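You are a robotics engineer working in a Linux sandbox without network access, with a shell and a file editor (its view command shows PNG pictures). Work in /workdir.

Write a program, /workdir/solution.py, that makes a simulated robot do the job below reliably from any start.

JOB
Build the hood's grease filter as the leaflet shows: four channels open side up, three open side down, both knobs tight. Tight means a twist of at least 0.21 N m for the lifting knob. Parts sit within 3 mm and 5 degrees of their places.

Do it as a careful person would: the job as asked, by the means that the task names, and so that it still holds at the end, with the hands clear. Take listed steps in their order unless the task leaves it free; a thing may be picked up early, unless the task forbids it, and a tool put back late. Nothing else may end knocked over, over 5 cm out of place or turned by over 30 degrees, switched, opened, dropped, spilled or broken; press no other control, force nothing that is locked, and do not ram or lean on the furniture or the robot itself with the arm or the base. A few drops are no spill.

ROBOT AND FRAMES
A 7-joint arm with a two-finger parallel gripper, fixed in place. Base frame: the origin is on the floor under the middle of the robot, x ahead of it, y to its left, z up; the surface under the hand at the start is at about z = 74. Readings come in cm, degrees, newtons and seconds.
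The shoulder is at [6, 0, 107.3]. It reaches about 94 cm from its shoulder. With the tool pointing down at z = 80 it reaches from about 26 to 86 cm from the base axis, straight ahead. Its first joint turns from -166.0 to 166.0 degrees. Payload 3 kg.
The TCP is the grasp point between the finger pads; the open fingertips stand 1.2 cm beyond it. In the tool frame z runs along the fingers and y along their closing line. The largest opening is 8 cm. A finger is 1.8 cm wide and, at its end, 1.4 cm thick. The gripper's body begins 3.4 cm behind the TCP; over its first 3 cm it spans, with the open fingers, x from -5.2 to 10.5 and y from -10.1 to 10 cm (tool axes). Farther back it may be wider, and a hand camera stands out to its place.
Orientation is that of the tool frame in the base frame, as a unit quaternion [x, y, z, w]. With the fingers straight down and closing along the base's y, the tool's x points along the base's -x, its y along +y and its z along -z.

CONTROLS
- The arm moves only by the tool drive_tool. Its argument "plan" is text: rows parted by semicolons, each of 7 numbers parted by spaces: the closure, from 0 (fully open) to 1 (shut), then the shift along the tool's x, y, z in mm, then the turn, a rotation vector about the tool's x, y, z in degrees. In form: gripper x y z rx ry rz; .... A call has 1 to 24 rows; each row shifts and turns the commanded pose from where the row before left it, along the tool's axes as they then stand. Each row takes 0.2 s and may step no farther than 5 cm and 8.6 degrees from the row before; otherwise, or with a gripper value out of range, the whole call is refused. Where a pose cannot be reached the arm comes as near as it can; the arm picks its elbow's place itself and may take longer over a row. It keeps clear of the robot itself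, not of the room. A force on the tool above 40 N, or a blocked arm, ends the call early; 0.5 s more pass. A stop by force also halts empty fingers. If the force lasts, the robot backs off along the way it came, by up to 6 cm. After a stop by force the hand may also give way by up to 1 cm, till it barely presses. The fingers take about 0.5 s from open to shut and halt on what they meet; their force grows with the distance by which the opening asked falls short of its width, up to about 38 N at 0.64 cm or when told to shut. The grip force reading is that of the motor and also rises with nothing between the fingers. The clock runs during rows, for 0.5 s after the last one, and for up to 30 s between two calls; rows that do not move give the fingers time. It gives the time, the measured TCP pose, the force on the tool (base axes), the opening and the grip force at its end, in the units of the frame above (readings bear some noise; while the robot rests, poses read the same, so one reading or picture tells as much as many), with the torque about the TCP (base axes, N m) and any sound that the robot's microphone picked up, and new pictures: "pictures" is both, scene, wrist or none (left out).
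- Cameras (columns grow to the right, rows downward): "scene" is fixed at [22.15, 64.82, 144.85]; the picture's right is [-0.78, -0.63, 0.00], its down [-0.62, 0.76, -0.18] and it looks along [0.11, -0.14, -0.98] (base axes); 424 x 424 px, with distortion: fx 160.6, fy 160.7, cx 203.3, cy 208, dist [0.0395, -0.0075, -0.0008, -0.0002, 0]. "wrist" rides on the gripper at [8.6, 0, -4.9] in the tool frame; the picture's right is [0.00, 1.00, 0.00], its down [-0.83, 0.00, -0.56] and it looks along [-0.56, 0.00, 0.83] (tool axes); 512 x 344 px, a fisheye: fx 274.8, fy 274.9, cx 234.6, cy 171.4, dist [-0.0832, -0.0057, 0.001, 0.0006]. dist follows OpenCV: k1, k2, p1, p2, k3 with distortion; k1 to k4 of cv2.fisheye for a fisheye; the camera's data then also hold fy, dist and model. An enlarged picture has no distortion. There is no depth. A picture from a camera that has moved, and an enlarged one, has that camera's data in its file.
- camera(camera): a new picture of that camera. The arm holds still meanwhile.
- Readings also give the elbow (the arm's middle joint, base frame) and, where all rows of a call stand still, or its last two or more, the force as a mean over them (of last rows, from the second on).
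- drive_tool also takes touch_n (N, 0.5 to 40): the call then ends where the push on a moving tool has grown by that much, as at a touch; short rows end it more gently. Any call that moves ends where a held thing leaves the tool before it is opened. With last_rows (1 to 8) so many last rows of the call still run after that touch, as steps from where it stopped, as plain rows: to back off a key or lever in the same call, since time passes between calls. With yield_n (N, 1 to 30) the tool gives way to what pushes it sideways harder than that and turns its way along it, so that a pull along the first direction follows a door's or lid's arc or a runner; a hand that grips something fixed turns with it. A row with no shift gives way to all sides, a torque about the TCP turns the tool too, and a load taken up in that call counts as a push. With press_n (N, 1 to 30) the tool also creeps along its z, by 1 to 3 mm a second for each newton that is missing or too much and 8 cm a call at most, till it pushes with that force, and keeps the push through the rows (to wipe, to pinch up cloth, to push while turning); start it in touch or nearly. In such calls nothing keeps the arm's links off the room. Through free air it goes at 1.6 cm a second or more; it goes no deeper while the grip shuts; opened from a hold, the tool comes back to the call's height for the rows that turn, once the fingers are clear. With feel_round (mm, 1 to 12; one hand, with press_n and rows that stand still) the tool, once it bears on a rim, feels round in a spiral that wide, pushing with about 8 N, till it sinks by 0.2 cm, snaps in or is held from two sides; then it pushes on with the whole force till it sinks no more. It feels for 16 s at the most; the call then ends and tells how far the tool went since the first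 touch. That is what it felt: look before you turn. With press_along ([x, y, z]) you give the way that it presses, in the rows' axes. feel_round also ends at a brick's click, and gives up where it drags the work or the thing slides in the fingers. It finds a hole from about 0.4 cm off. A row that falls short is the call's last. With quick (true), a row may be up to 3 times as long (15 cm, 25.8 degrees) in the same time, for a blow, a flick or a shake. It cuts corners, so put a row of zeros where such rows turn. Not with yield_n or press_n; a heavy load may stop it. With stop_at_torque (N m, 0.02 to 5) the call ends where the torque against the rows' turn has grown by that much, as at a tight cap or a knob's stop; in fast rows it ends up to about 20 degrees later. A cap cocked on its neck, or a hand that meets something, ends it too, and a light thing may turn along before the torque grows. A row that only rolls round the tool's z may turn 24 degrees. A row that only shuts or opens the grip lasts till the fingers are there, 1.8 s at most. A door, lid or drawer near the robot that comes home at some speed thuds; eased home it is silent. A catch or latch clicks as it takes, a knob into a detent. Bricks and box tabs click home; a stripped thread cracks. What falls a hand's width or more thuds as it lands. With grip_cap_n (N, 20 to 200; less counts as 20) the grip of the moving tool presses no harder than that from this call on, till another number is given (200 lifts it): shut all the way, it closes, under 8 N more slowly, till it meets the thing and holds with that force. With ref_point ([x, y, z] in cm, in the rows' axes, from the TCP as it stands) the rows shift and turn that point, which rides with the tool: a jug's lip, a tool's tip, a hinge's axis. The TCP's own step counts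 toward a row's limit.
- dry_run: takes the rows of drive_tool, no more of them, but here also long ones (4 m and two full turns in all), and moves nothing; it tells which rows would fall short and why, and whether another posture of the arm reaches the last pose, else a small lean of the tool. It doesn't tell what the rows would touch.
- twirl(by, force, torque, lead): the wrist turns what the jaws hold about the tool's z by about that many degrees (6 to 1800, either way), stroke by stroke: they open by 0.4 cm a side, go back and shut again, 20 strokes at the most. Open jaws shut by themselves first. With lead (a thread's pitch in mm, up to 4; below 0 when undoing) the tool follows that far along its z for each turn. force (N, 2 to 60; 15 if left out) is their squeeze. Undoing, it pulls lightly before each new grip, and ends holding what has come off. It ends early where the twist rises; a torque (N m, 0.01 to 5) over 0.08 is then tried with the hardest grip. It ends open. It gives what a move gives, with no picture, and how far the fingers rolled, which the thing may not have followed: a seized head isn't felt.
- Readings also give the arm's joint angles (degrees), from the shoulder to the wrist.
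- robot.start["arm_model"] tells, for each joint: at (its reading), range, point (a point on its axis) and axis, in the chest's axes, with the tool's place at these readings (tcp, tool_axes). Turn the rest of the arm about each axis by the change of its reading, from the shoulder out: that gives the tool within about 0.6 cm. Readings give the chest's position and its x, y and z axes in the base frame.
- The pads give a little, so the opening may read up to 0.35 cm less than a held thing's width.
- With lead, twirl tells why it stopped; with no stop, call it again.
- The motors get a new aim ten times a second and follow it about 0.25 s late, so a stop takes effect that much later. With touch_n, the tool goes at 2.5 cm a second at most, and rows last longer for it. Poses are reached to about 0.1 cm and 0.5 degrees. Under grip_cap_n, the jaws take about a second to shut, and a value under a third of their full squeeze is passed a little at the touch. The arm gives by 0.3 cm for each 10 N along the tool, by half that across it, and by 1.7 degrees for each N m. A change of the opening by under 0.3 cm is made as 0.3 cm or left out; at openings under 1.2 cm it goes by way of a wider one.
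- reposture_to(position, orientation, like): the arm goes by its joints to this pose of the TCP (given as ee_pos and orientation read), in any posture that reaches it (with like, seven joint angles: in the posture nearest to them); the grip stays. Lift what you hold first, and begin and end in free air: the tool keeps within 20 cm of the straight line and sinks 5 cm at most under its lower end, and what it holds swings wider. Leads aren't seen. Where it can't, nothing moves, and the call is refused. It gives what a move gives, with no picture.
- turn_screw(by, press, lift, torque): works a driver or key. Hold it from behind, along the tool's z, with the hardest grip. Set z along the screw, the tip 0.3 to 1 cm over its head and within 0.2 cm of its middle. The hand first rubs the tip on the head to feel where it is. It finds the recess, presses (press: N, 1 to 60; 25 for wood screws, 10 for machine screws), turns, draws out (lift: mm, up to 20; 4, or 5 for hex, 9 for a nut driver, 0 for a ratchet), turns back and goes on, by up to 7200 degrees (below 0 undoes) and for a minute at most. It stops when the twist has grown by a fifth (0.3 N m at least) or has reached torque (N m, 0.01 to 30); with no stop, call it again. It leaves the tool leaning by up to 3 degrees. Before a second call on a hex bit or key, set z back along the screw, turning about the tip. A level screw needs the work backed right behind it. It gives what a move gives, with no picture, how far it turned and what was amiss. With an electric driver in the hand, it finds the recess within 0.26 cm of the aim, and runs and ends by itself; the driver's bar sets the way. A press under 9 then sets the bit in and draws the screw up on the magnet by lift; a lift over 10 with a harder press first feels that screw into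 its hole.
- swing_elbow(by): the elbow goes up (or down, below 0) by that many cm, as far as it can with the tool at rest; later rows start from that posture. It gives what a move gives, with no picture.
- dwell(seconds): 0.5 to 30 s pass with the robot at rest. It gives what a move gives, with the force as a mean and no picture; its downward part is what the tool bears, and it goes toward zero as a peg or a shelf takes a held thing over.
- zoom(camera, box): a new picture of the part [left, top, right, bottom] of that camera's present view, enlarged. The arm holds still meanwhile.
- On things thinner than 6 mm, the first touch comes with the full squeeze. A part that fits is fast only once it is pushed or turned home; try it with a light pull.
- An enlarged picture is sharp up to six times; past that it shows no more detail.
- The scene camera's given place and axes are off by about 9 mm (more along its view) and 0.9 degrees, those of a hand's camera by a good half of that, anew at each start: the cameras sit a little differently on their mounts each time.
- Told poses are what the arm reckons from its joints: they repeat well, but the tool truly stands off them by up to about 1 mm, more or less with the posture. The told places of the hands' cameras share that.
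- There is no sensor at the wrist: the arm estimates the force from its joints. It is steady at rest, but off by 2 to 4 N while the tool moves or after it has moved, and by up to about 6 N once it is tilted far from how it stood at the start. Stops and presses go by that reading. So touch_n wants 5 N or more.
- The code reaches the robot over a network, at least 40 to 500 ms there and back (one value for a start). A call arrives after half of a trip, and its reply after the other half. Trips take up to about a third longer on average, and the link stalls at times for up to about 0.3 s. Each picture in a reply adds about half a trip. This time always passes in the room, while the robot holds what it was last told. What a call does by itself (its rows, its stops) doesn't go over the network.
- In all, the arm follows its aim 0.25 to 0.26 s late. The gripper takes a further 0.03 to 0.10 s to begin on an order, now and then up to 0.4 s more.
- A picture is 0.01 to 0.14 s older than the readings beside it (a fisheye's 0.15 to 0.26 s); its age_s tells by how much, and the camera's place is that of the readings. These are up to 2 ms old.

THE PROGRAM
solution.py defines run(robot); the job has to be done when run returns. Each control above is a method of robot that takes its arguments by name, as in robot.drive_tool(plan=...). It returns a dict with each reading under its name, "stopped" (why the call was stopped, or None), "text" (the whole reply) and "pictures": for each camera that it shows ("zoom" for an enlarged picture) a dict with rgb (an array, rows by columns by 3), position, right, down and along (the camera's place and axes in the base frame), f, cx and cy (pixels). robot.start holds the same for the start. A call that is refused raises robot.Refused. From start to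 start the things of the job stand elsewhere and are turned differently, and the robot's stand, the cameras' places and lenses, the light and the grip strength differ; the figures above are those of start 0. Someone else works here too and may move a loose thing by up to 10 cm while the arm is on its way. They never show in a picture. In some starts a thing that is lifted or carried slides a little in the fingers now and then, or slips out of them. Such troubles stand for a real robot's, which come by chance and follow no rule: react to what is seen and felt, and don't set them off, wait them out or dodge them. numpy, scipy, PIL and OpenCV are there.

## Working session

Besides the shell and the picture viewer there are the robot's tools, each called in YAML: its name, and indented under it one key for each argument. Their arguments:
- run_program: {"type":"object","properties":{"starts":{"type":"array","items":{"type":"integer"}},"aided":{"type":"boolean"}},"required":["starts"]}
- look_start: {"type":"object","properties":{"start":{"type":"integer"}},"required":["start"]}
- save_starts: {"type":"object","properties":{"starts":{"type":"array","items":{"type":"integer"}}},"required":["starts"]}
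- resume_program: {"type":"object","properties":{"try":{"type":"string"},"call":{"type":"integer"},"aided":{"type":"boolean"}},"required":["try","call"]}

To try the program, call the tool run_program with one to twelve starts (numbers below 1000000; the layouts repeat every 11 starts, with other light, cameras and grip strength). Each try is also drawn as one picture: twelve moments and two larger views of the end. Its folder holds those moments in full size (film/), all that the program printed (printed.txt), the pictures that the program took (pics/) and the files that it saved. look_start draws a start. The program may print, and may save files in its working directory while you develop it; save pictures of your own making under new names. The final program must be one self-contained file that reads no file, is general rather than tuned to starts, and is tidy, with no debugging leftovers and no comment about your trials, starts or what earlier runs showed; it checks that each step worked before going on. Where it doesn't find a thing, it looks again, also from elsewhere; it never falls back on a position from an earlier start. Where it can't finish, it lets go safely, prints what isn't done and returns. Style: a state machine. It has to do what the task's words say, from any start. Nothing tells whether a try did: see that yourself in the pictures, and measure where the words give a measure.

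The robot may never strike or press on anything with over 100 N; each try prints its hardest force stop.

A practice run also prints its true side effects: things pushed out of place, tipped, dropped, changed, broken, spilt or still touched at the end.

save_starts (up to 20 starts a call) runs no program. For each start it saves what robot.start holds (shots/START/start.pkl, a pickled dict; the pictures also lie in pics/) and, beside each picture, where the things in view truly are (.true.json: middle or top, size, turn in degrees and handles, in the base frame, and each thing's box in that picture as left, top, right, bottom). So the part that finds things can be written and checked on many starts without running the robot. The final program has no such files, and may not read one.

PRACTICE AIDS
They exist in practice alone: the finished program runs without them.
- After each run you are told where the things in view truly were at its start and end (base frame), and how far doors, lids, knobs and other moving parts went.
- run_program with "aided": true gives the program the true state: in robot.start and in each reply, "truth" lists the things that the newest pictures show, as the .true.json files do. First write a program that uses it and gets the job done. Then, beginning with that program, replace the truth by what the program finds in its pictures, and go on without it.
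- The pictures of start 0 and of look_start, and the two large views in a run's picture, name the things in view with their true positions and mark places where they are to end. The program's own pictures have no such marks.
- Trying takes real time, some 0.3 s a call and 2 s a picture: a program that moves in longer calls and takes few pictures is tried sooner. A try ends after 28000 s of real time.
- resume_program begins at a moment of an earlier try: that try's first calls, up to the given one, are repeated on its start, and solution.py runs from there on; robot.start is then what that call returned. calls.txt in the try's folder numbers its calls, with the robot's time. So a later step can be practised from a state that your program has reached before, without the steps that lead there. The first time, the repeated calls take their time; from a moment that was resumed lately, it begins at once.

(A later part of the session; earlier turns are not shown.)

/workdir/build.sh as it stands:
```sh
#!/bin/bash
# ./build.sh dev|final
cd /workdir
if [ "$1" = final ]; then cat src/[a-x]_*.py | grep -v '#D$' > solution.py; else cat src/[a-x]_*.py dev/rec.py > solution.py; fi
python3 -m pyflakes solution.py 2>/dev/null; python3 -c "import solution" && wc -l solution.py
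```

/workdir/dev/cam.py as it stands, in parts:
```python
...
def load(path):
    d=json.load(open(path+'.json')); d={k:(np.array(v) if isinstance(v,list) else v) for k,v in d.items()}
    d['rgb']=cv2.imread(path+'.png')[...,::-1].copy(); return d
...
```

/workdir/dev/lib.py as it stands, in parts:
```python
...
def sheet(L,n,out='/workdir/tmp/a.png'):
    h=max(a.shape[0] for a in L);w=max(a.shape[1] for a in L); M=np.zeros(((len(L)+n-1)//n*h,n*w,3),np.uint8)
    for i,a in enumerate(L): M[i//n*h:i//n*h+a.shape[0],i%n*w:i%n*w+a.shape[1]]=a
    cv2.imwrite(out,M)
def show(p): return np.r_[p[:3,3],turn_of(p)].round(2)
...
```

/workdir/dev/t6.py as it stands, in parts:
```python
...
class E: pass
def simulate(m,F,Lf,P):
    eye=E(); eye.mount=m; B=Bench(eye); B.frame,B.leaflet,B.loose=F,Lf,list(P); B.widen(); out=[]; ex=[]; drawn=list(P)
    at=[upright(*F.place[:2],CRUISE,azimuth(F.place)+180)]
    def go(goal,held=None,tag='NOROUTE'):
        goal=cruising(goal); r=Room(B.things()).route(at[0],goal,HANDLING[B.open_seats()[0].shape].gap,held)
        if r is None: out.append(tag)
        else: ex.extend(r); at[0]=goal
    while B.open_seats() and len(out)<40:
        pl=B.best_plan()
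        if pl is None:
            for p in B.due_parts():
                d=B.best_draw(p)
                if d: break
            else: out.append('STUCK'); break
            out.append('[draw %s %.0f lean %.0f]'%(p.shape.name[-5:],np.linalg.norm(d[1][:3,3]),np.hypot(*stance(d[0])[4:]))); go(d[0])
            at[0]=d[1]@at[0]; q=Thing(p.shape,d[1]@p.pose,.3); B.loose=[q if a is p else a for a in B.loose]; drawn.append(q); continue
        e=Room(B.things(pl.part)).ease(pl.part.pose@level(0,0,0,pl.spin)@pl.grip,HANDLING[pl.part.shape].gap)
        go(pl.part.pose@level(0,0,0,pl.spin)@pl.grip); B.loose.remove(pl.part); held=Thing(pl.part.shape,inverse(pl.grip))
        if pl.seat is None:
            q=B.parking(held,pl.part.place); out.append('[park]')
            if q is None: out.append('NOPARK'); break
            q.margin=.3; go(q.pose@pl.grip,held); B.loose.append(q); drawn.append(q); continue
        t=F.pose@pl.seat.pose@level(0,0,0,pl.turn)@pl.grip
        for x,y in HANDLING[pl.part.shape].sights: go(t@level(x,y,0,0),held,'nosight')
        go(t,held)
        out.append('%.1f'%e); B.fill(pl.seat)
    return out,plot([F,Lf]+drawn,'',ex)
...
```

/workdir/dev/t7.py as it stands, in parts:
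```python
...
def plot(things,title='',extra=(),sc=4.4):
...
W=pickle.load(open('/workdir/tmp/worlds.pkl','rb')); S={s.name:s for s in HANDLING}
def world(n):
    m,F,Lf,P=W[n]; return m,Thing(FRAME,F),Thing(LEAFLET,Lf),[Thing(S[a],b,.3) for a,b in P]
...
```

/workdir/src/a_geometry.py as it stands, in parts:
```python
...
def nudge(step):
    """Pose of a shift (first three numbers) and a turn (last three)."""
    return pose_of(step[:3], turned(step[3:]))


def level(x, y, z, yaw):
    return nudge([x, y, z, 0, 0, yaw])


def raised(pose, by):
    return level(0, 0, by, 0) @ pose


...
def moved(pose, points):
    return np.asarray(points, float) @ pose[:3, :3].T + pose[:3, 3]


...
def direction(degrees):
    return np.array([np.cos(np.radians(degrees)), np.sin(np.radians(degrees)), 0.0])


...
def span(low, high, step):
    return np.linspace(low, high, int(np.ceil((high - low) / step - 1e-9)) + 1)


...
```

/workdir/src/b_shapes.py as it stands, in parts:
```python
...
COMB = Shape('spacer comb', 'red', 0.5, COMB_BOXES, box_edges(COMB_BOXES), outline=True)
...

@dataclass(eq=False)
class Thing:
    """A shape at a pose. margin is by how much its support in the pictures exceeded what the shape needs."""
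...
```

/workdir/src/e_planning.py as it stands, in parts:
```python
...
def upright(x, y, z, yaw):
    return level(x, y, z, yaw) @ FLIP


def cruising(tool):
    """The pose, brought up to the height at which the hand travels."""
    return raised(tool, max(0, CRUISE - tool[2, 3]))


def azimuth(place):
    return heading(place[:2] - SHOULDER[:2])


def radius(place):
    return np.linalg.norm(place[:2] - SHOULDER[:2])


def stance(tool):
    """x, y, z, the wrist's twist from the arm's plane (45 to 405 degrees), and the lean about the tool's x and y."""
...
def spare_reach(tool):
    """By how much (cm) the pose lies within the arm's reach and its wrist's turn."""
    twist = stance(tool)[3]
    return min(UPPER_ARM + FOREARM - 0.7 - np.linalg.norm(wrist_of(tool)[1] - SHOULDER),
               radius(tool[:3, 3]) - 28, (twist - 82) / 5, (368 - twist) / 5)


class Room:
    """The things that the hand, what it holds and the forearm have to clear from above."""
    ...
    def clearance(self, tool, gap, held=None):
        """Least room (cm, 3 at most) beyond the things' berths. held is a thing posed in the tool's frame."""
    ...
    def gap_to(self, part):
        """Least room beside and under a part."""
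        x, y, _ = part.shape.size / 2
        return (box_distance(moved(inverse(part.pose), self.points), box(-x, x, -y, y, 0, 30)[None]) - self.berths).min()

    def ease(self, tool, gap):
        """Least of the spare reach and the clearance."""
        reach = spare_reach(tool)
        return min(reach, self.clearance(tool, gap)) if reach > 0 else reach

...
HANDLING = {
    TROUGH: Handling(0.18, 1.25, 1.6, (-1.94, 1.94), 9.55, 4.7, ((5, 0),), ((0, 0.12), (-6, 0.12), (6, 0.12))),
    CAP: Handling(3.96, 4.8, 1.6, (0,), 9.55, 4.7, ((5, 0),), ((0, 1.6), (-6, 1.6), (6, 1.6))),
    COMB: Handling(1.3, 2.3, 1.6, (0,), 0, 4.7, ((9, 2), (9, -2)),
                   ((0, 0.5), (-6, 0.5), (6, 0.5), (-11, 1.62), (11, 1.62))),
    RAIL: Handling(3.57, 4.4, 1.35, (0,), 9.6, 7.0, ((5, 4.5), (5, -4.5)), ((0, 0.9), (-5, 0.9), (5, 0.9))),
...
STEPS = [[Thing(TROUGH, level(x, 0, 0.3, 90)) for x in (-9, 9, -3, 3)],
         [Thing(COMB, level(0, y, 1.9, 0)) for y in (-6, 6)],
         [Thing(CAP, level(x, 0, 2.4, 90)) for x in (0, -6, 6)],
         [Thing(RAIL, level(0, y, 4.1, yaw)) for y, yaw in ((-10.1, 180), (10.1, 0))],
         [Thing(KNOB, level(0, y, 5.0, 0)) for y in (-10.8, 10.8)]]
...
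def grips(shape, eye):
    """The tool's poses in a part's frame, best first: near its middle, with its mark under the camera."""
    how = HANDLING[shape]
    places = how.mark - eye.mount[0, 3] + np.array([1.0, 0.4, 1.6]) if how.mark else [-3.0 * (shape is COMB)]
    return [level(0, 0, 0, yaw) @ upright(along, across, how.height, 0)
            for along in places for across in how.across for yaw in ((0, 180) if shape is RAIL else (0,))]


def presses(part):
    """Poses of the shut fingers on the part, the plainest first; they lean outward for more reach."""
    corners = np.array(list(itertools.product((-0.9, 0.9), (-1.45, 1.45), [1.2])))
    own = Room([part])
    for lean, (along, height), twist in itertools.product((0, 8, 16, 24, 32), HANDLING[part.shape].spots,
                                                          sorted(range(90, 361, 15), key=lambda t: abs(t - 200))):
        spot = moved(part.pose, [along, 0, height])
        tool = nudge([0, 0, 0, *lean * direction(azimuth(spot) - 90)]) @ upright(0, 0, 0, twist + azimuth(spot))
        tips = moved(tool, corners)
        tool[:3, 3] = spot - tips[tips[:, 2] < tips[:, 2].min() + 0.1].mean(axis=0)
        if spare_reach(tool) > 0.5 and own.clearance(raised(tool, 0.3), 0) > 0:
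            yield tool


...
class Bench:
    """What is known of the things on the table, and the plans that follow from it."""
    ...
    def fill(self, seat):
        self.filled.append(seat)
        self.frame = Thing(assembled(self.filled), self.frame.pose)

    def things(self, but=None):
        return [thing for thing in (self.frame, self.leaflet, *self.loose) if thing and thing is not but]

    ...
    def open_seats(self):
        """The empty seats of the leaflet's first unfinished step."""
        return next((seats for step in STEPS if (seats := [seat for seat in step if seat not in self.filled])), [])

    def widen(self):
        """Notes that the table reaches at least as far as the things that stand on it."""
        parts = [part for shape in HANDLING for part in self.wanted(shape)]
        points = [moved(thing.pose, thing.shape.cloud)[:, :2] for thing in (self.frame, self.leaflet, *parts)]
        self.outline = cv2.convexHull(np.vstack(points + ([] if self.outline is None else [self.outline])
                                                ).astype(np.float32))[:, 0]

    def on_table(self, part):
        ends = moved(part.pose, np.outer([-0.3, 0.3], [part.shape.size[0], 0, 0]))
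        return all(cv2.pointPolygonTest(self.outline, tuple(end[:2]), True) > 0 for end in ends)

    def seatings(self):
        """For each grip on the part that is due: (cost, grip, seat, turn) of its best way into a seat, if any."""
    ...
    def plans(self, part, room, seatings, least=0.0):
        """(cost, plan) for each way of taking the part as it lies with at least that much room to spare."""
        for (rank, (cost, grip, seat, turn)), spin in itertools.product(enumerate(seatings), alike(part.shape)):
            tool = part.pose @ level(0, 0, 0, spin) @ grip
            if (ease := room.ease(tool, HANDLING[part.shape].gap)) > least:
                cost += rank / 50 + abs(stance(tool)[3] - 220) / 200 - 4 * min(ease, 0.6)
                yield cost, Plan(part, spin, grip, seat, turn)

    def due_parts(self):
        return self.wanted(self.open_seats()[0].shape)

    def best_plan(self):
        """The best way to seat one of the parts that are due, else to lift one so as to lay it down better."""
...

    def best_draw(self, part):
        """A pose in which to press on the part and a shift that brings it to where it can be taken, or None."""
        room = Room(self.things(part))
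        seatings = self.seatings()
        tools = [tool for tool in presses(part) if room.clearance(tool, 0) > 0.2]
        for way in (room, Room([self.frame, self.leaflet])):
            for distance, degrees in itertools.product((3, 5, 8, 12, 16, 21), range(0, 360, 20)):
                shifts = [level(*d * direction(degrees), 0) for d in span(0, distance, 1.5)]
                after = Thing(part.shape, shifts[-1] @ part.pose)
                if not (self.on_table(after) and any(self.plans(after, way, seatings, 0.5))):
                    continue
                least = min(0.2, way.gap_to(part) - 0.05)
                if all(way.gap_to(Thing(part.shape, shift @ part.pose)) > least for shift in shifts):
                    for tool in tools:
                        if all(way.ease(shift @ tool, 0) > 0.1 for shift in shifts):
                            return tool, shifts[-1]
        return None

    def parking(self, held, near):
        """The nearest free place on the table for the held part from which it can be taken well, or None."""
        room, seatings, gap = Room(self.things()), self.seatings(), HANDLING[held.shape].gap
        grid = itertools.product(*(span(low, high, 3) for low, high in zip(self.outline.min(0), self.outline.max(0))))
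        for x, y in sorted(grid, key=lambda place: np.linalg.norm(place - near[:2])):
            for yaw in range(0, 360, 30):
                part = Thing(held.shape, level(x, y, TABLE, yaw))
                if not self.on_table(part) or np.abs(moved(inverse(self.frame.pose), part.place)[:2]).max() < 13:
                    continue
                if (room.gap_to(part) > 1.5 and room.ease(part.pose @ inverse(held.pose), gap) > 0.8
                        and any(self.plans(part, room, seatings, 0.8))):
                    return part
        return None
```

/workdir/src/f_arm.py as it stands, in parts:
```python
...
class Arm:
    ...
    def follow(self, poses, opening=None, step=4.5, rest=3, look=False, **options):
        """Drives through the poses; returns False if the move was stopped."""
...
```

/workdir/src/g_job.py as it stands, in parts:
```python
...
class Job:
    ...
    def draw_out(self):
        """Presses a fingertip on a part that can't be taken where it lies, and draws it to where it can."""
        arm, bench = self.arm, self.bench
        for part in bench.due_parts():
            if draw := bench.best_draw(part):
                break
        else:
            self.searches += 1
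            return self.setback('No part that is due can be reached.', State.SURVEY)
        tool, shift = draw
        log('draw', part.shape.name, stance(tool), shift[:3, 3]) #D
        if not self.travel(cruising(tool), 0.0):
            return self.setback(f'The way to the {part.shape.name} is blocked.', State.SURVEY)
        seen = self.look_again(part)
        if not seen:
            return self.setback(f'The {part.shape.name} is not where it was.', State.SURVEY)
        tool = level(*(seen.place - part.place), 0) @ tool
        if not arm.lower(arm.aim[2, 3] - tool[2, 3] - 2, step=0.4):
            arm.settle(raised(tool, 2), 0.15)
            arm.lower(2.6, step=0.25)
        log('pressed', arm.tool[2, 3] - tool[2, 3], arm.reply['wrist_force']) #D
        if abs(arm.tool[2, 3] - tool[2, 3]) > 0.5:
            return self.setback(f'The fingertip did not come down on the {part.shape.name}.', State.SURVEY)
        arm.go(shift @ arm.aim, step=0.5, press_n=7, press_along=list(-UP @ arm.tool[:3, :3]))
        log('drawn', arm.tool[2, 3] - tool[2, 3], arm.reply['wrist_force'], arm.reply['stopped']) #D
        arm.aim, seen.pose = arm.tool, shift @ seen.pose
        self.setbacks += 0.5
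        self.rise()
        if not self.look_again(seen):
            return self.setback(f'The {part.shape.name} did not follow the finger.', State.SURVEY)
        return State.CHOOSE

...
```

View /workdir/tmp/a.png

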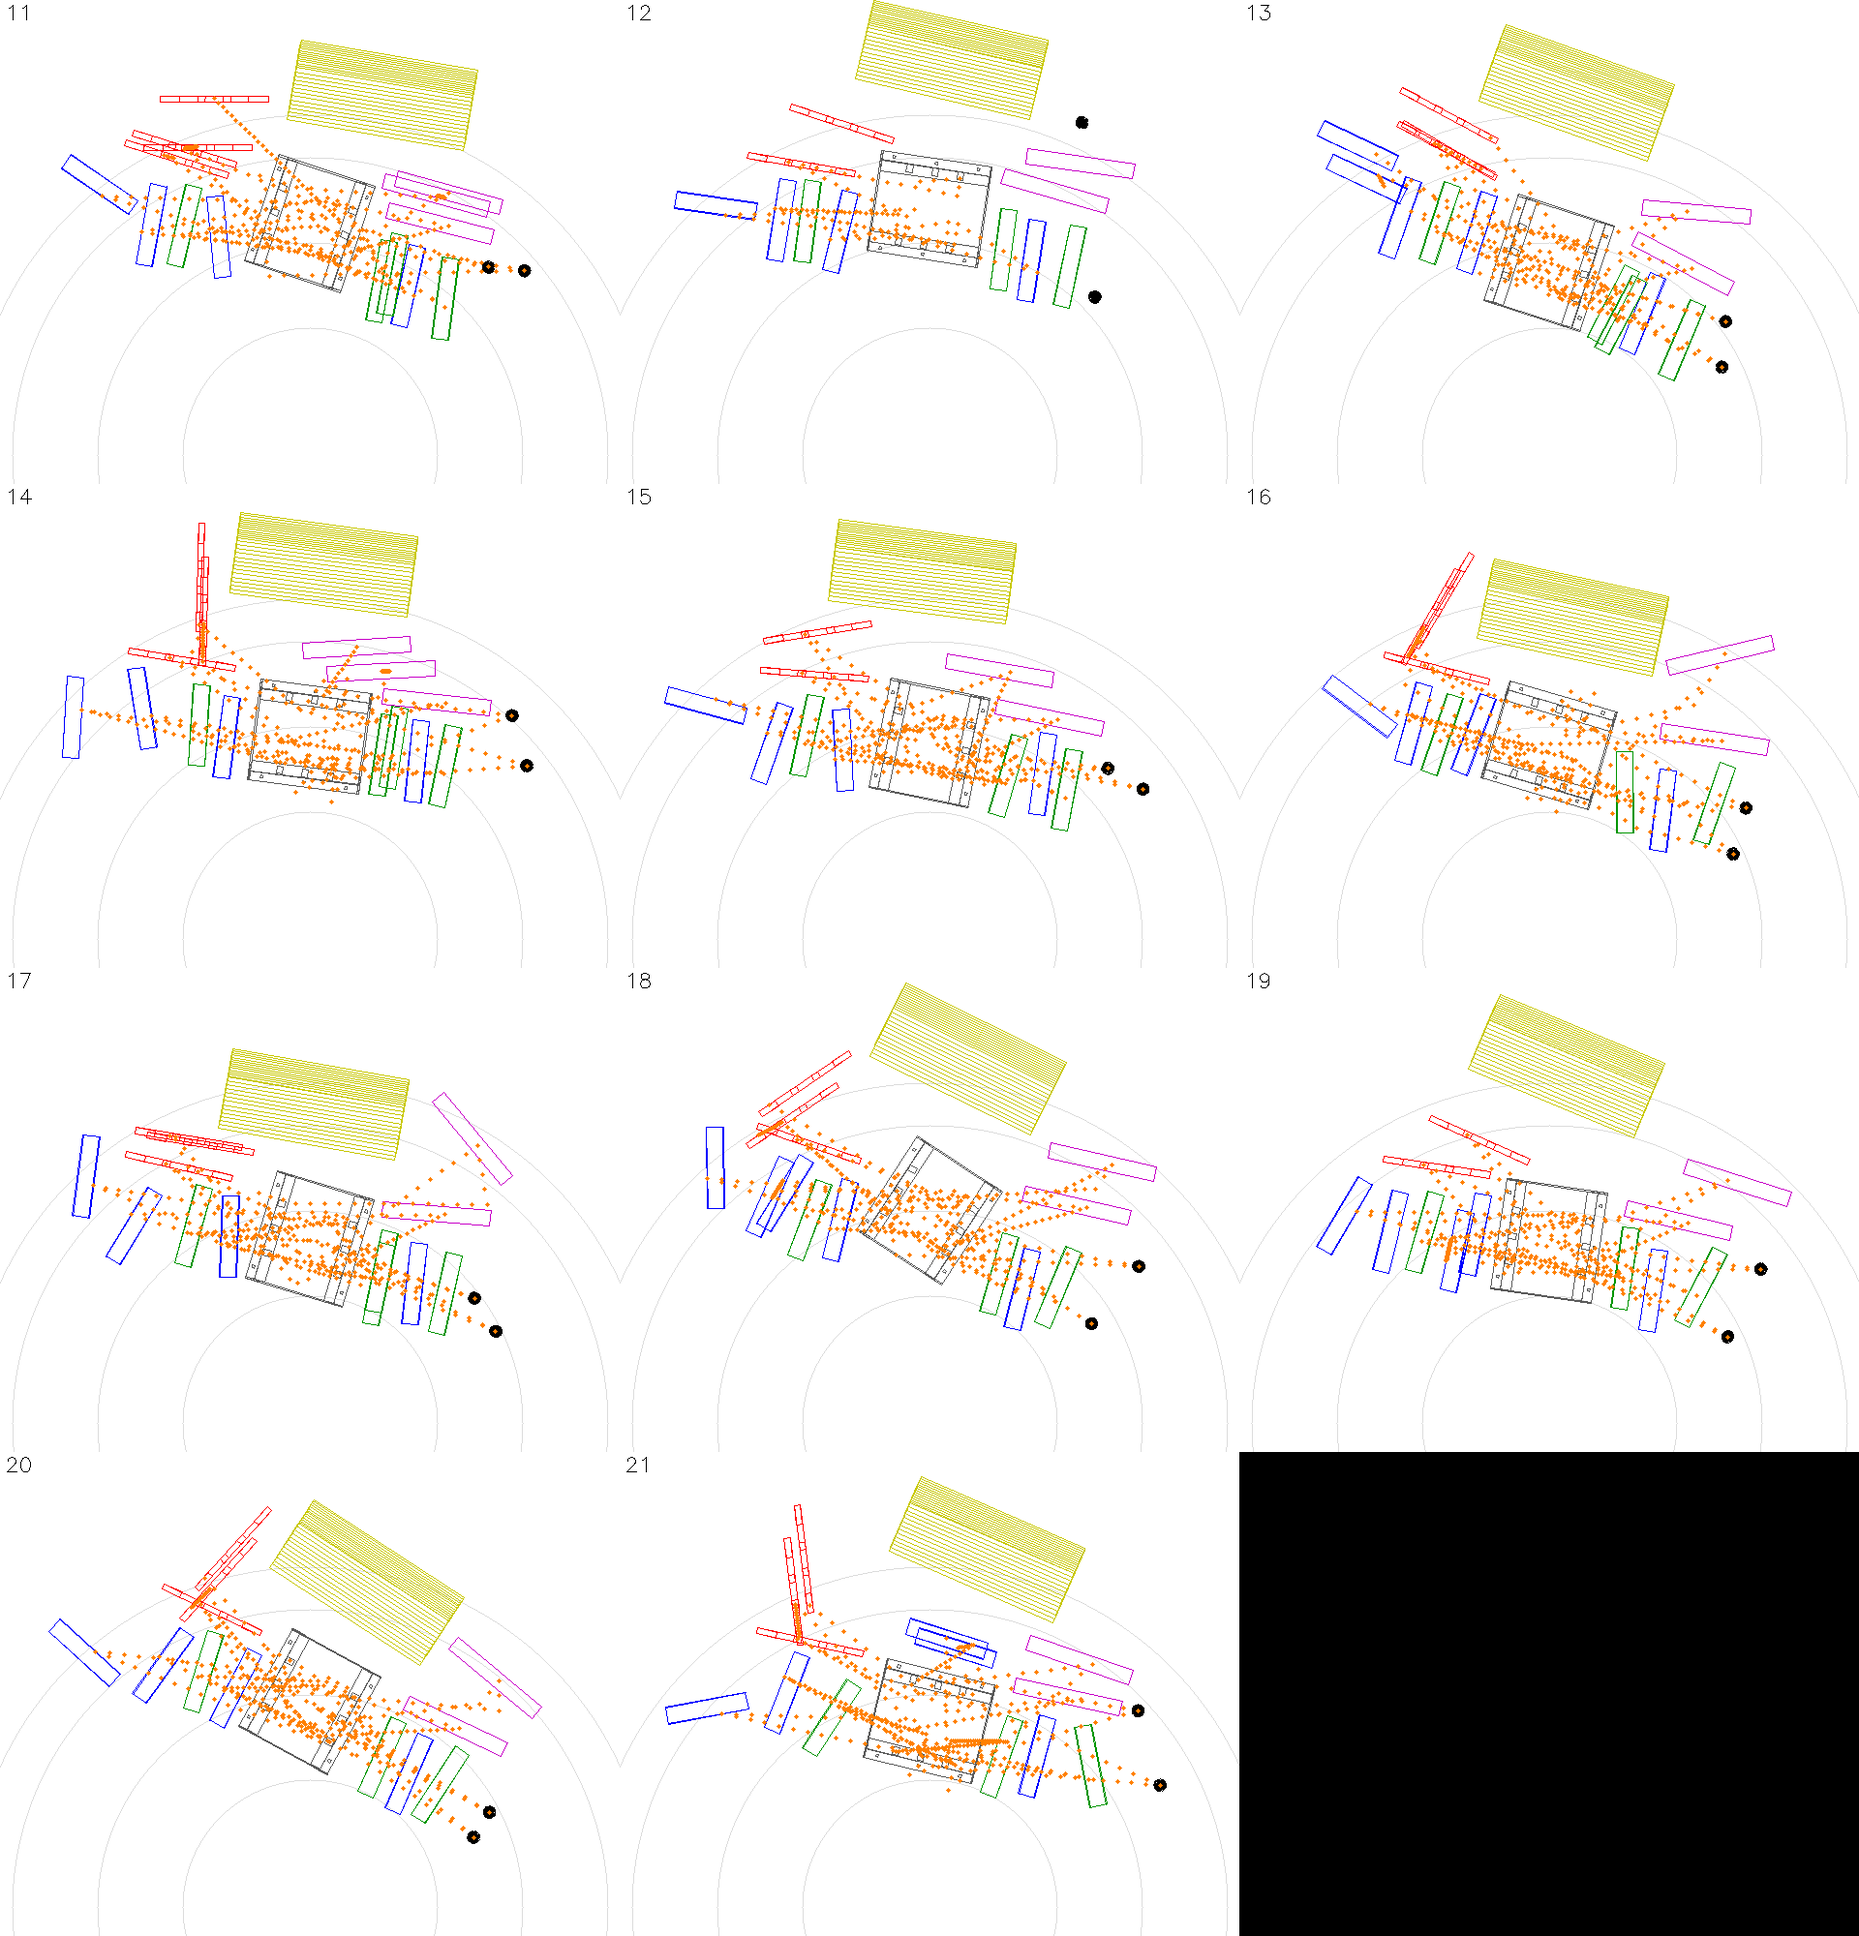

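```bash
cd /workdir && cat > tmp/d1.py <<'E'
__name__='x'
exec(open('/workdir/dev/t6.py').read())
m,F,Lf,P=world(12); eye=E(); eye.mount=m; B=Bench(eye); B.frame,B.leaflet,B.loose=F,Lf,list(P); B.widen()
for k in range(5):
    pl=B.best_plan(); B.loose.remove(pl.part); B.fill(pl.seat); print(pl.seat.place,pl.turn,end=';')
p=B.due_parts()[0]; print([(round(c,2),s.place,t) for c,g,s,t in B.seatings()], len(list(presses(p))), radius(p.place))
s=B.open_seats()[0]
for turn in (0,180):
    t=F.pose@s.pose@level(0,0,0,turn)@grips(COMB,eye)[0]; print(stance(t),spare_reach(t),Room([F,Lf]).clearance(t,2.3),Room([F]).clearance(t,2.3))
R=Run('013_start16'); st=R.st(10**6); eye=R.eye; B=Bench(eye); B.frame,B.leaflet,B.loose=TH(st['frame']),TH(st['leaflet']),[TH(t) for t in st['loose']]
B.filled=STEPS[0]+[s for s in STEPS[1] if np.allclose(s.pose,st['filled'][-1][1])]; B.widen(); p=B.due_parts()[0]
print(show(p.pose),radius(p.place),len(B.seatings()),len(list(presses(p))),[Room(B.things(p)).clearance(t,0).round(1) for t in presses(p)][:40])
cv2.imwrite('tmp/a.png',plot(B.things()))
E
python3 tmp/d1.py
```

```text
[-9.   0.   0.3] 0;[9.  0.  0.3] 0;[-3.   0.   0.3] 0;[3.  0.  0.3] 0;[ 0.  -6.   1.9] 180;[(np.float64(-0.06), array([0. , 6. , 1.9]), 180)] 224 80.42691733586636
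[38.201 40.102 77.5   83.696  0.     0.   ] 0.33915437396132686 0.2499999999999929 0.2499999999999929
[ 33.964  44.35   77.5   257.164   0.      0.   ] 22.167108666195656 0.25 0.25
[30.49 85.31 74.    0.    0.   30.56] 88.75223325471605 1 77 [np.float64(-3.2), np.float64(-2.3), np.float64(-2.9), np.float64(-3.0), np.float64(-2.1), np.float64(-3.0), np.float64(-2.3), np.float64(-2.6), np.float64(-2.5), np.float64(-2.7), np.float64(-1.8), np.float64(-2.4), np.float64(-2.3), np.float64(-1.8), np.float64(-0.6), np.float64(-2.5), np.float64(-2.3), np.float64(-2.1), np.float64(-2.9), np.float64(-4.8), np.float64(-4.8), np.float64(-4.1), np.float64(-3.4), np.float64(-4.8), np.float64(-4.8), np.float64(-3.5), np.float64(-2.7), np.float64(-3.4), np.float64(-2.6), np.float64(-2.3), np.float64(-3.3), np.float64(-2.7), np.float64(-3.1), np.float64(-3.0), np.float64(-3.2), np.float64(-2.2), np.float64(-3.1), np.float64(-2.0), np.float64(-2.2), np.float64(-0.8)]
```

View /workdir/tmp/a.png

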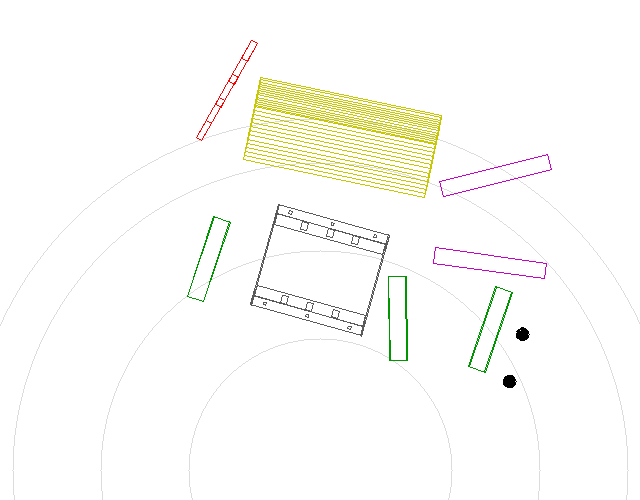

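```bash
cd /workdir && cat > tmp/d1.py <<'E'
__name__='x'
exec(open('/workdir/dev/t6.py').read())
m,F,Lf,P=world(12); eye=E(); eye.mount=m; B=Bench(eye); B.frame,B.leaflet,B.loose=F,Lf,list(P); B.widen()
for k in range(5):
    pl=B.best_plan(); B.loose.remove(pl.part); B.fill(pl.seat)
p=B.due_parts()[0]; room=Room(B.things(p)); se=B.seatings()
tools=[t for t in presses(p) if room.clearance(t,0)>.2]; print(len(tools))
for dist in (3,5,8,12,16,21):
    o=[]
    for deg in range(0,360,20):
        shifts=[level(*d*direction(deg),0) for d in span(0,dist,1.5)]; after=Thing(p.shape,shifts[-1]@p.pose)
        o.append('%d%d%d%d'%(B.on_table(after),any(B.plans(after,room,se,.5)),all(room.gap_to(Thing(p.shape,s@p.pose))>.2 for s in shifts),any(all(room.ease(s@t,0)>.1 for s in shifts) for t in tools)))
    print(dist,*o)
E
python3 tmp/d1.py
```

```text
88
3 1011 1011 1011 1011 1011 1011 1011 1011 1011 1001 1001 1001 1001 1001 1001 1011 1011 1011
5 1011 1011 1011 1011 1011 1011 1011 1011 1011 1001 1001 1101 1101 1101 1101 1011 1011 1011
8 1011 1010 1010 1011 1011 1011 1011 1011 1011 1001 1101 1101 1101 1101 1101 1101 1011 1011
12 1000 1000 1000 0000 0000 0010 0011 0011 1011 1001 1101 1001 1101 1101 1100 1000 1011 1011
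16 1000 1000 1000 0000 0000 0010 0010 0011 1011 1101 1101 1001 1101 1000 1000 1000 1011 1000
21 1000 1000 0000 0000 0000 0010 0010 0011 0011 1101 1101 1001 1100 1000 1000 1000 1011 1000
```

```bash
cd /workdir && cat > dev/ed.py <<'E'
def sub(p,a,b):
    s=open(p).read(); assert s.count(a)>=1,(p,a); open(p,'w').write(s.replace(a,b))
def between(p,a,b,new):
    s=open(p).read(); i=s.index(a); j=s.index(b,i) if b else len(s); open(p,'w').write(s[:i]+new+s[j:])
G,B,C,D,P,A,J=['/workdir/src/%s.py'%n for n in 'a_geometry b_shapes c_vision d_finding e_planning f_arm g_job'.split()]
E
python3 - <<'E'
exec(open('/workdir/dev/ed.py').read())
between(P,"def presses(part)","@dataclass\nclass Plan",'''def presses(part, room):
    """The best poses of the shut fingers on the part; they lean for more reach, or to keep off a neighbour."""
    corners = np.array(list(itertools.product((-0.9, 0.9), (-1.45, 1.45), [1.2])))
    own, options = Room([part]), []
    leans = [(0, 0), *itertools.product((8, 16, 24, 32), (0, 50, -50))]
    for (lean, side), (along, height), twist in itertools.product(leans, HANDLING[part.shape].spots, range(90, 361, 15)):
        spot = moved(part.pose, [along, 0, height])
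        tool = nudge([0, 0, 0, *lean * direction(azimuth(spot) - 90 + side)]) @ upright(0, 0, 0, twist + azimuth(spot))
        tips = moved(tool, corners)
        tool[:3, 3] = spot - tips[tips[:, 2] < tips[:, 2].min() + 0.1].mean(axis=0)
        if (spare_reach(cruising(tool)) > 0 and spare_reach(tool) > 0.5 and own.clearance(raised(tool, 0.3), 0) > 0
                and (ease := room.ease(tool, 0)) > 0.2):
            options.append(((lean + abs(along)) / 10 + (abs(side) + abs(twist - 200)) / 200 - min(ease, 2), tool))
    return [tool for _, tool in sorted(options, key=lambda option: option[0])[:20]]


''')
between(P,"    def best_draw","    def parking",'''    def slides(self, part, room):
        """The free ways of the part over the table, shortest first, each as a list of shifts."""
        least = min(0.2, room.gap_to(part) - 0.05)
        ways, seen = [[(0, 0)]], {(0, 0)}
        for way in ways:
            for dx, dy in ((1, 0), (0, 1), (-1, 0), (0, -1), (1, 1), (-1, 1), (-1, -1), (1, -1)):
                cell = (way[-1][0] + dx, way[-1][1] + dy)
                if cell not in seen and len(way) < 14:
                    seen.add(cell)
                    shifts = [level(1.7 * x, 1.7 * y, 0, 0) for x, y in way[1:] + [cell]]
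                    after = Thing(part.shape, shifts[-1] @ part.pose)
                    if self.on_table(after) and room.gap_to(after) > least:
                        ways.append(way + [cell])
                        yield shifts

    def best_draw(self, part):
        """A pose in which to press on the part and the shifts that bring it to where it can be taken, or None."""
        room = Room(self.things(part))
        tools, seatings = presses(part, room), self.seatings()
        for obstacles in (room, Room([self.frame, self.leaflet])) if tools else ():
            for shifts in self.slides(part, obstacles):
                if any(self.plans(Thing(part.shape, shifts[-1] @ part.pose), obstacles, seatings, 0.9)):
                    for tool in tools:
                        if all(obstacles.ease(shift @ tool, 0) > 0.1 for shift in shifts[::-1]):
                            return tool, shifts
        return None

''')
sub(J,"tool, shift = draw","tool, shifts = draw")
sub(J,"stance(tool), shift[:3, 3])","stance(tool), len(shifts), shifts[-1][:3, 3])")
sub(J,"arm.go(shift @ arm.aim, step=0.5, press_n=7,","arm.follow([shift @ arm.aim for shift in shifts], step=0.6, press_n=7,")
sub(J,"arm.tool, shift @ seen.pose","arm.tool, shifts[-1] @ seen.pose")
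sub('/workdir/dev/t6.py',"                d=B.best_draw(p)\n","                d=B.best_draw(p); d=d and (d[0],d[1][-1])\n")
E
python3 dev/t6.py; cat > tmp/d1.py <<'E'
__name__='x'
exec(open('/workdir/dev/t6.py').read())
R=Run('013_start16'); st=R.st(10**6); eye=R.eye; B=Bench(eye); B.frame,B.leaflet,B.loose=TH(st['frame']),TH(st['leaflet']),[TH(t) for t in st['loose']]
B.filled=STEPS[0]+[s for s in STEPS[1] if np.allclose(s.pose,st['filled'][-1][1])]; B.widen(); p=B.due_parts()[0]
room=Room(B.things(p))
for t in presses(p,room)[:6]: print(stance(t),room.ease(t,0))
t0=time.time(); d=B.best_draw(p); print(time.time()-t0,d and (stance(d[0]),d[1][-1][:3,3]))
E
python3 tmp/d1.py
```

```text
11 14s 2.2 1.3 3.0 0.7 [draw  comb 2 lean 0] 1.3 [draw  comb 10 lean 32] 1.3 3.0 3.0 [draw down) 2 lean 0] 1.1 1.5 [draw  rail 2 lean 0] 0.8 2.6 3.0
12 11s 3.0 2.0 2.8 0.0 3.0 [draw  comb 9 lean 0] 1.2 1.8 3.0 [draw down) 6 lean 0] 1.3 1.5 1.3 3.0 [draw  knob 8 lean 32] 0.9
13 10s 3.0 2.2 0.4 [draw e up) 6 lean 16] 0.8 1.7 [draw  comb 8 lean 0] 1.2 3.0 3.0 [draw down) 5 lean 0] 0.7 3.0 3.0 3.0 3.0
14 16s 1.0 3.0 0.6 3.0 3.0 [draw  comb 8 lean 8] 1.4 3.0 2.5 [draw down) 6 lean 0] 0.9 3.0 [draw  rail 7 lean 0] 1.0 3.0 3.0
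15 2s 3.0 1.1 0.6 3.0 1.5 1.0 3.0 0.6 3.0 3.0 0.4 3.0 3.0
16 4s 1.8 3.0 3.0 0.4 1.0 [draw  comb 6 lean 0] 1.2 1.7 1.5 0.0 3.0 0.6 3.0 3.0
17 12s 1.5 3.0 3.0 0.6 1.7 [draw  comb 3 lean 0] 1.2 1.2 3.0 [draw down) 5 lean 0] 1.8 2.9 3.0 3.0 3.0
18 3s 0.6 1.6 3.0 [park] 3.0 3.0 [draw  comb 7 lean 24] 1.8 3.0 0.9 0.9 3.0 3.0 3.0 3.0
19 2s 1.8 3.0 1.1 [park] 0.7 3.0 2.3 3.0 0.6 3.0 3.0 3.0 3.0 3.0
20 3s 0.7 0.9 3.0 0.6 0.4 [draw  comb 7 lean 16] 1.2 3.0 0.6 2.7 3.0 3.0 3.0 3.0
21 8s 3.0 3.0 3.0 [draw e up) 15 lean 0] 0.9 3.0 [draw  comb 6 lean 0] 0.9 3.0 0.6 0.2 2.5 3.0 3.0 3.0
[ 21.618  80.666  77.376  90.292 -15.427 -18.385] 1.594182252580481
[ 21.058  80.811  77.395 104.889 -13.524 -29.002] 2.0438041396340445
[ 21.268  80.93   77.297 105.018 -10.143 -21.751] 0.9912357393947078
[ 21.319  80.615  77.477 210.094  31.514  -5.557] 1.194903398942234
[ 21.397  80.541  77.497  90.157 -20.569 -24.513] 1.6313207856190388
[ 21.539  80.738  77.361 210.228  23.635  -4.168] 0.27923582801829383
0.5590698719024658 None
```

```bash
cd /workdir && sed -i 's/tuple(end\[:2\]), True) > 0 for end in ends/tuple(end[:2]), True) > -1 for end in ends/' src/e_planning.py && sed -i 's/; B.widen(); p=B.due_parts()\[0\]/; B.outline=np.vstack([moved(t.pose,t.shape.cloud)[:,:2] for t in world(16)[3]]); B.widen(); p=B.due_parts()[0]/' tmp/d1.py && python3 tmp/d1.py | tail -1
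cat > dev/t9.py <<'E'
__name__='x'
exec(open('/workdir/dev/t6.py').read())
rng=np.random.default_rng(int(sys.argv[1])); L=[]
for it in range(int(sys.argv[2])):
    n=rng.integers(11,22); m,F,Lf,P=world(n)
    eye=E(); eye.mount=m; B=Bench(eye); B.frame,B.leaflet,B.loose=F,Lf,list(P); B.widen()
    i=rng.choice(len(P),p=(w:=np.array([max(radius(p.place)-55,3)**1.5 for p in P]))/w.sum()); p=P[i]
    for _ in range(200):
        q=Thing(p.shape,level(*rng.uniform(4,10)*direction(rng.uniform(0,360)),0)@p.pose@level(0,0,0,rng.normal(0,8)),.3)
        if Room(B.things(p)).gap_to(q)>0 and all(cv2.pointPolygonTest(B.outline,tuple(e[:2]),True)>-5 for e in moved(q.pose,q.shape.bulk if len(q.shape.bulk) else [[0,0,0]])): break
    P[i]=q; out,im=simulate(m,F,Lf,P)
    bad=[o for o in out if o in('STUCK','NOPARK','NOROUTE')] or len(out)>25
    if bad: print(n,p.shape.name,'%.0f'%radius(q.place),*out,flush=True); cv2.putText(im,'%d %s'%(n,p.shape.name),(5,20),0,.7,(0,0,0)); L.append(im); pickle.dump((m,F.pose,Lf.pose,[(p.shape.name,p.pose) for p in P]),open('/workdir/tmp/bad%s_%d.pkl'%(sys.argv[1],it),'wb'))
if L: sheet(L,3,'/workdir/tmp/s%s.png'%sys.argv[1])
print('done')
E
(OMP_NUM_THREADS=1 timeout 560 python3 dev/t9.py 1 45 & OMP_NUM_THREADS=1 timeout 560 python3 dev/t9.py 2 45; wait)
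```

```text
0.5530376434326172 (array([ 21.058,  80.811,  77.395, 104.889, -13.524, -29.002]), array([-11.9,  -6.8,   0. ]))
12 lifting knob 90 3.0 2.0 2.8 0.0 3.0 [draw  comb 9 lean 0] 1.2 1.8 3.0 [draw down) 6 lean 0] 1.3 1.5 1.3 3.0 STUCK
18 spacer comb 90 0.6 1.6 3.0 [park] 3.0 3.0 STUCK
11 spacer comb 89 2.2 1.3 3.0 0.7 [draw  comb 2 lean 0] 1.3 STUCK
18 spacer comb 89 0.6 1.6 3.0 [park] 3.0 3.0 STUCK
18 spacer comb 91 0.6 1.6 3.0 [park] 3.0 3.0 STUCK
done
done
```

```bash
cd /workdir && sed -i 's/itertools.product((8, 16, 24, 32), (0, 50, -50))/itertools.product((8, 16, 24, 32, 40, 48), (0, 50, -50))/' src/e_planning.py && cat > tmp/d1.py <<'E'
__name__='x'
exec(open('/workdir/dev/t6.py').read())
for f in sorted(glob.glob('/workdir/tmp/bad*.pkl')):
    W[0]=pickle.load(open(f,'rb')); print(*simulate(*world(0))[0])
E
python3 tmp/d1.py; ./build.sh dev
```

```text
2.2 1.3 3.0 0.7 [draw  comb 2 lean 0] 1.3 STUCK
3.0 2.0 2.8 0.0 3.0 [draw  comb 9 lean 0] 1.2 1.8 3.0 [draw down) 6 lean 0] 1.3 1.5 1.3 3.0 STUCK
0.6 1.6 3.0 [park] 3.0 3.0 [draw  comb 11 lean 40] 0.9 3.0 0.9 0.9 3.0 3.0 3.0 3.0
0.6 1.6 3.0 [park] 3.0 3.0 STUCK
0.6 1.6 3.0 [park] 3.0 3.0 [draw  comb 12 lean 48] 1.1 3.0 0.9 0.9 3.0 3.0 3.0 3.0
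1366 solution.py
```

run_program:
  starts: [22,23]

```text
start 22: the program ran to its end; ended at 1279 s after 389 calls; force stops 0; side effects: none; picture: runs/016_start22/film.png
truly, at the start (base frame, cm): filter frame middle [34.2, 46.3, 77.2], turned -140.0 degrees; baffle channel middle [14.4, 54.8, 74.8], turned -26.0 degrees; baffle channel middle [46.3, 21.9, 74.8], turned -44.0 degrees; baffle channel middle [2.5, 65.2, 74.8], turned -42.0 degrees; baffle channel middle [-2.8, 79.5, 74.8], turned 24.0 degrees; baffle channel middle [41.6, 26.0, 74.8], turned 138.0 degrees; baffle channel middle [8.8, 61.2, 74.8], turned 135.0 degrees; baffle channel middle [52.3, 14.7, 74.8], turned 141.0 degrees; spacer comb middle [18.2, 76.2, 74.8], turned -49.0 degrees; end rail middle [60.3, 30.4, 74.4], turned -46.0 degrees; spacer comb middle [30.2, 82.6, 74.8], turned 148.0 degrees; end rail middle [65.9, 35.5, 74.4], turned -47.0 degrees; lifting knob middle [71.3, 10.6, 74.9], turned 57.0 degrees; lifting knob middle [64.5, 15.7, 74.9], turned -148.0 degrees
truly, at the end (base frame, cm): filter frame middle [34.3, 46.1, 77.2], turned -140.0 degrees; baffle channel middle [36.7, 48.0, 75.1], turned -140.0 degrees; baffle channel middle [27.5, 40.2, 75.1], turned 40.0 degrees; baffle channel middle [32.0, 44.2, 75.1], turned 40.0 degrees; baffle channel middle [41.2, 51.8, 75.1], turned 40.0 degrees; baffle channel middle [38.9, 50.0, 77.2], turned -140.0 degrees; baffle channel middle [29.7, 42.3, 77.2], turned -140.0 degrees; baffle channel middle [34.3, 46.1, 77.2], turned -140.0 degrees; spacer comb middle [38.2, 41.5, 76.7], turned -140.0 degrees; end rail middle [40.9, 38.4, 78.5], turned -140.0 degrees; spacer comb middle [30.4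, 50.6, 76.7], turned 40.0 degrees; end rail middle [27.8, 53.8, 78.5], turned 40.0 degrees; lifting knob middle [27.3, 54.3, 79.9], turned 69.0 degrees; lifting knob middle [41.2, 37.8, 79.9], turned -123.0 degrees; leaflet middle [63.5, 62.0, 87.3], turned -41.0 degrees
The spacer comb slipped out of the fingers.
The spacer comb did not follow the finger.
The end rail did not go in.
The filter is built and both knobs are tight.

start 23: the program ran to its end; ended at 745 s after 226 calls; force stops 0; side effects: none; picture: runs/016_start23/film.png
truly, at the start (base frame, cm): filter frame middle [40.3, 46.5, 77.2], turned -46.0 degrees; baffle channel middle [20.6, 54.4, 74.8], turned -51.0 degrees; baffle channel middle [52.4, 22.3, 74.8], turned -46.0 degrees; baffle channel middle [11.3, 65.0, 74.8], turned -47.0 degrees; baffle channel middle [1.4, 76.8, 74.8], turned -135.0 degrees; baffle channel middle [48.8, 28.3, 74.8], turned 135.0 degrees; baffle channel middle [15.9, 61.2, 74.8], turned 135.0 degrees; baffle channel middle [58.7, 15.7, 74.8], turned 130.0 degrees; spacer comb middle [22.8, 72.4, 74.8], turned -47.0 degrees; end rail middle [66.7, 31.9, 74.4], turned -54.0 degrees; spacer comb middle [36.1, 74.2, 74.8], turned -55.0 degrees; end rail middle [75.2, 33.4, 74.4], turned 135.0 degrees; lifting knob middle [59.2, 6.6, 74.9], turned 150.0 degrees; lifting knob middle [81.9, 41.1, 74.9], turned 76.0 degrees
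truly, at the end (base frame, cm): filter frame middle [40.4, 46.4, 77.2], turned -46.0 degrees; baffle channel middle [38.3, 48.6, 75.1], turned 134.0 degrees; baffle channel middle [46.5, 40.0, 75.1], turned 134.0 degrees; baffle channel middle [18.0, 57.9, 75.7], turned -47.0 degrees; baffle channel middle [34.1, 53.0, 75.1], turned -46.0 degrees; baffle channel middle [48.8, 28.3, 74.8], turned 135.0 degrees; baffle channel middle [15.9, 61.2, 74.8], turned 135.0 degrees; baffle channel middle [58.7, 15.7, 74.8], turned 130.0 degrees; spacer comb middle [22.8, 72.4, 74.8], turned -47.0 degrees; end rail middle [66.7, 31.9, 74.4], turned -54.0 degrees; spacer comb middle [36.1, 74.2, 74.8], turned -55.0 degrees; end rail middle [75.2, 33.4, 74.4], turned 135.0 degrees; lifting knob middle [59.2, 6.6, 74.9], turned 150.0 degrees; lifting knob middle [81.9, 41.1, 74.9], turned 76.0 degrees; leaflet middle [65.1, 69.9, 87.3], turned -51.0 degrees
The channel (open side up) is not where it was.
The channel (open side up) lies otherwise than it seemed.
The channel (open side up) is not where it was.
The channel (open side up) lies otherwise than it seemed.
The channel (open side up) slipped out of the fingers.
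The channel (open side up) slipped out of the fingers.
No channel (open side up) is in sight.
The channel (open side up) lies otherwise than it seemed.
No channel (open side up) is in sight.
The channel (open side up) is not where it was.
No channel (open side up) is in sight.
No channel (open side up) is in sight.
The channel (open side up) lies otherwise than it seemed.
No channel (open side up) is in sight.
The channel (open side up) is not where it was.
No channel (open side up) is in sight.
No channel (open side up) is in sight.
The channel (open side up) lies otherwise than it seemed.
No channel (open side up) is in sight.
Not fitted: channel (open side up), spacer comb, spacer comb, channel (open side down), channel (open side down), channel (open side down), end rail, end rail, lifting knob, lifting knob
```

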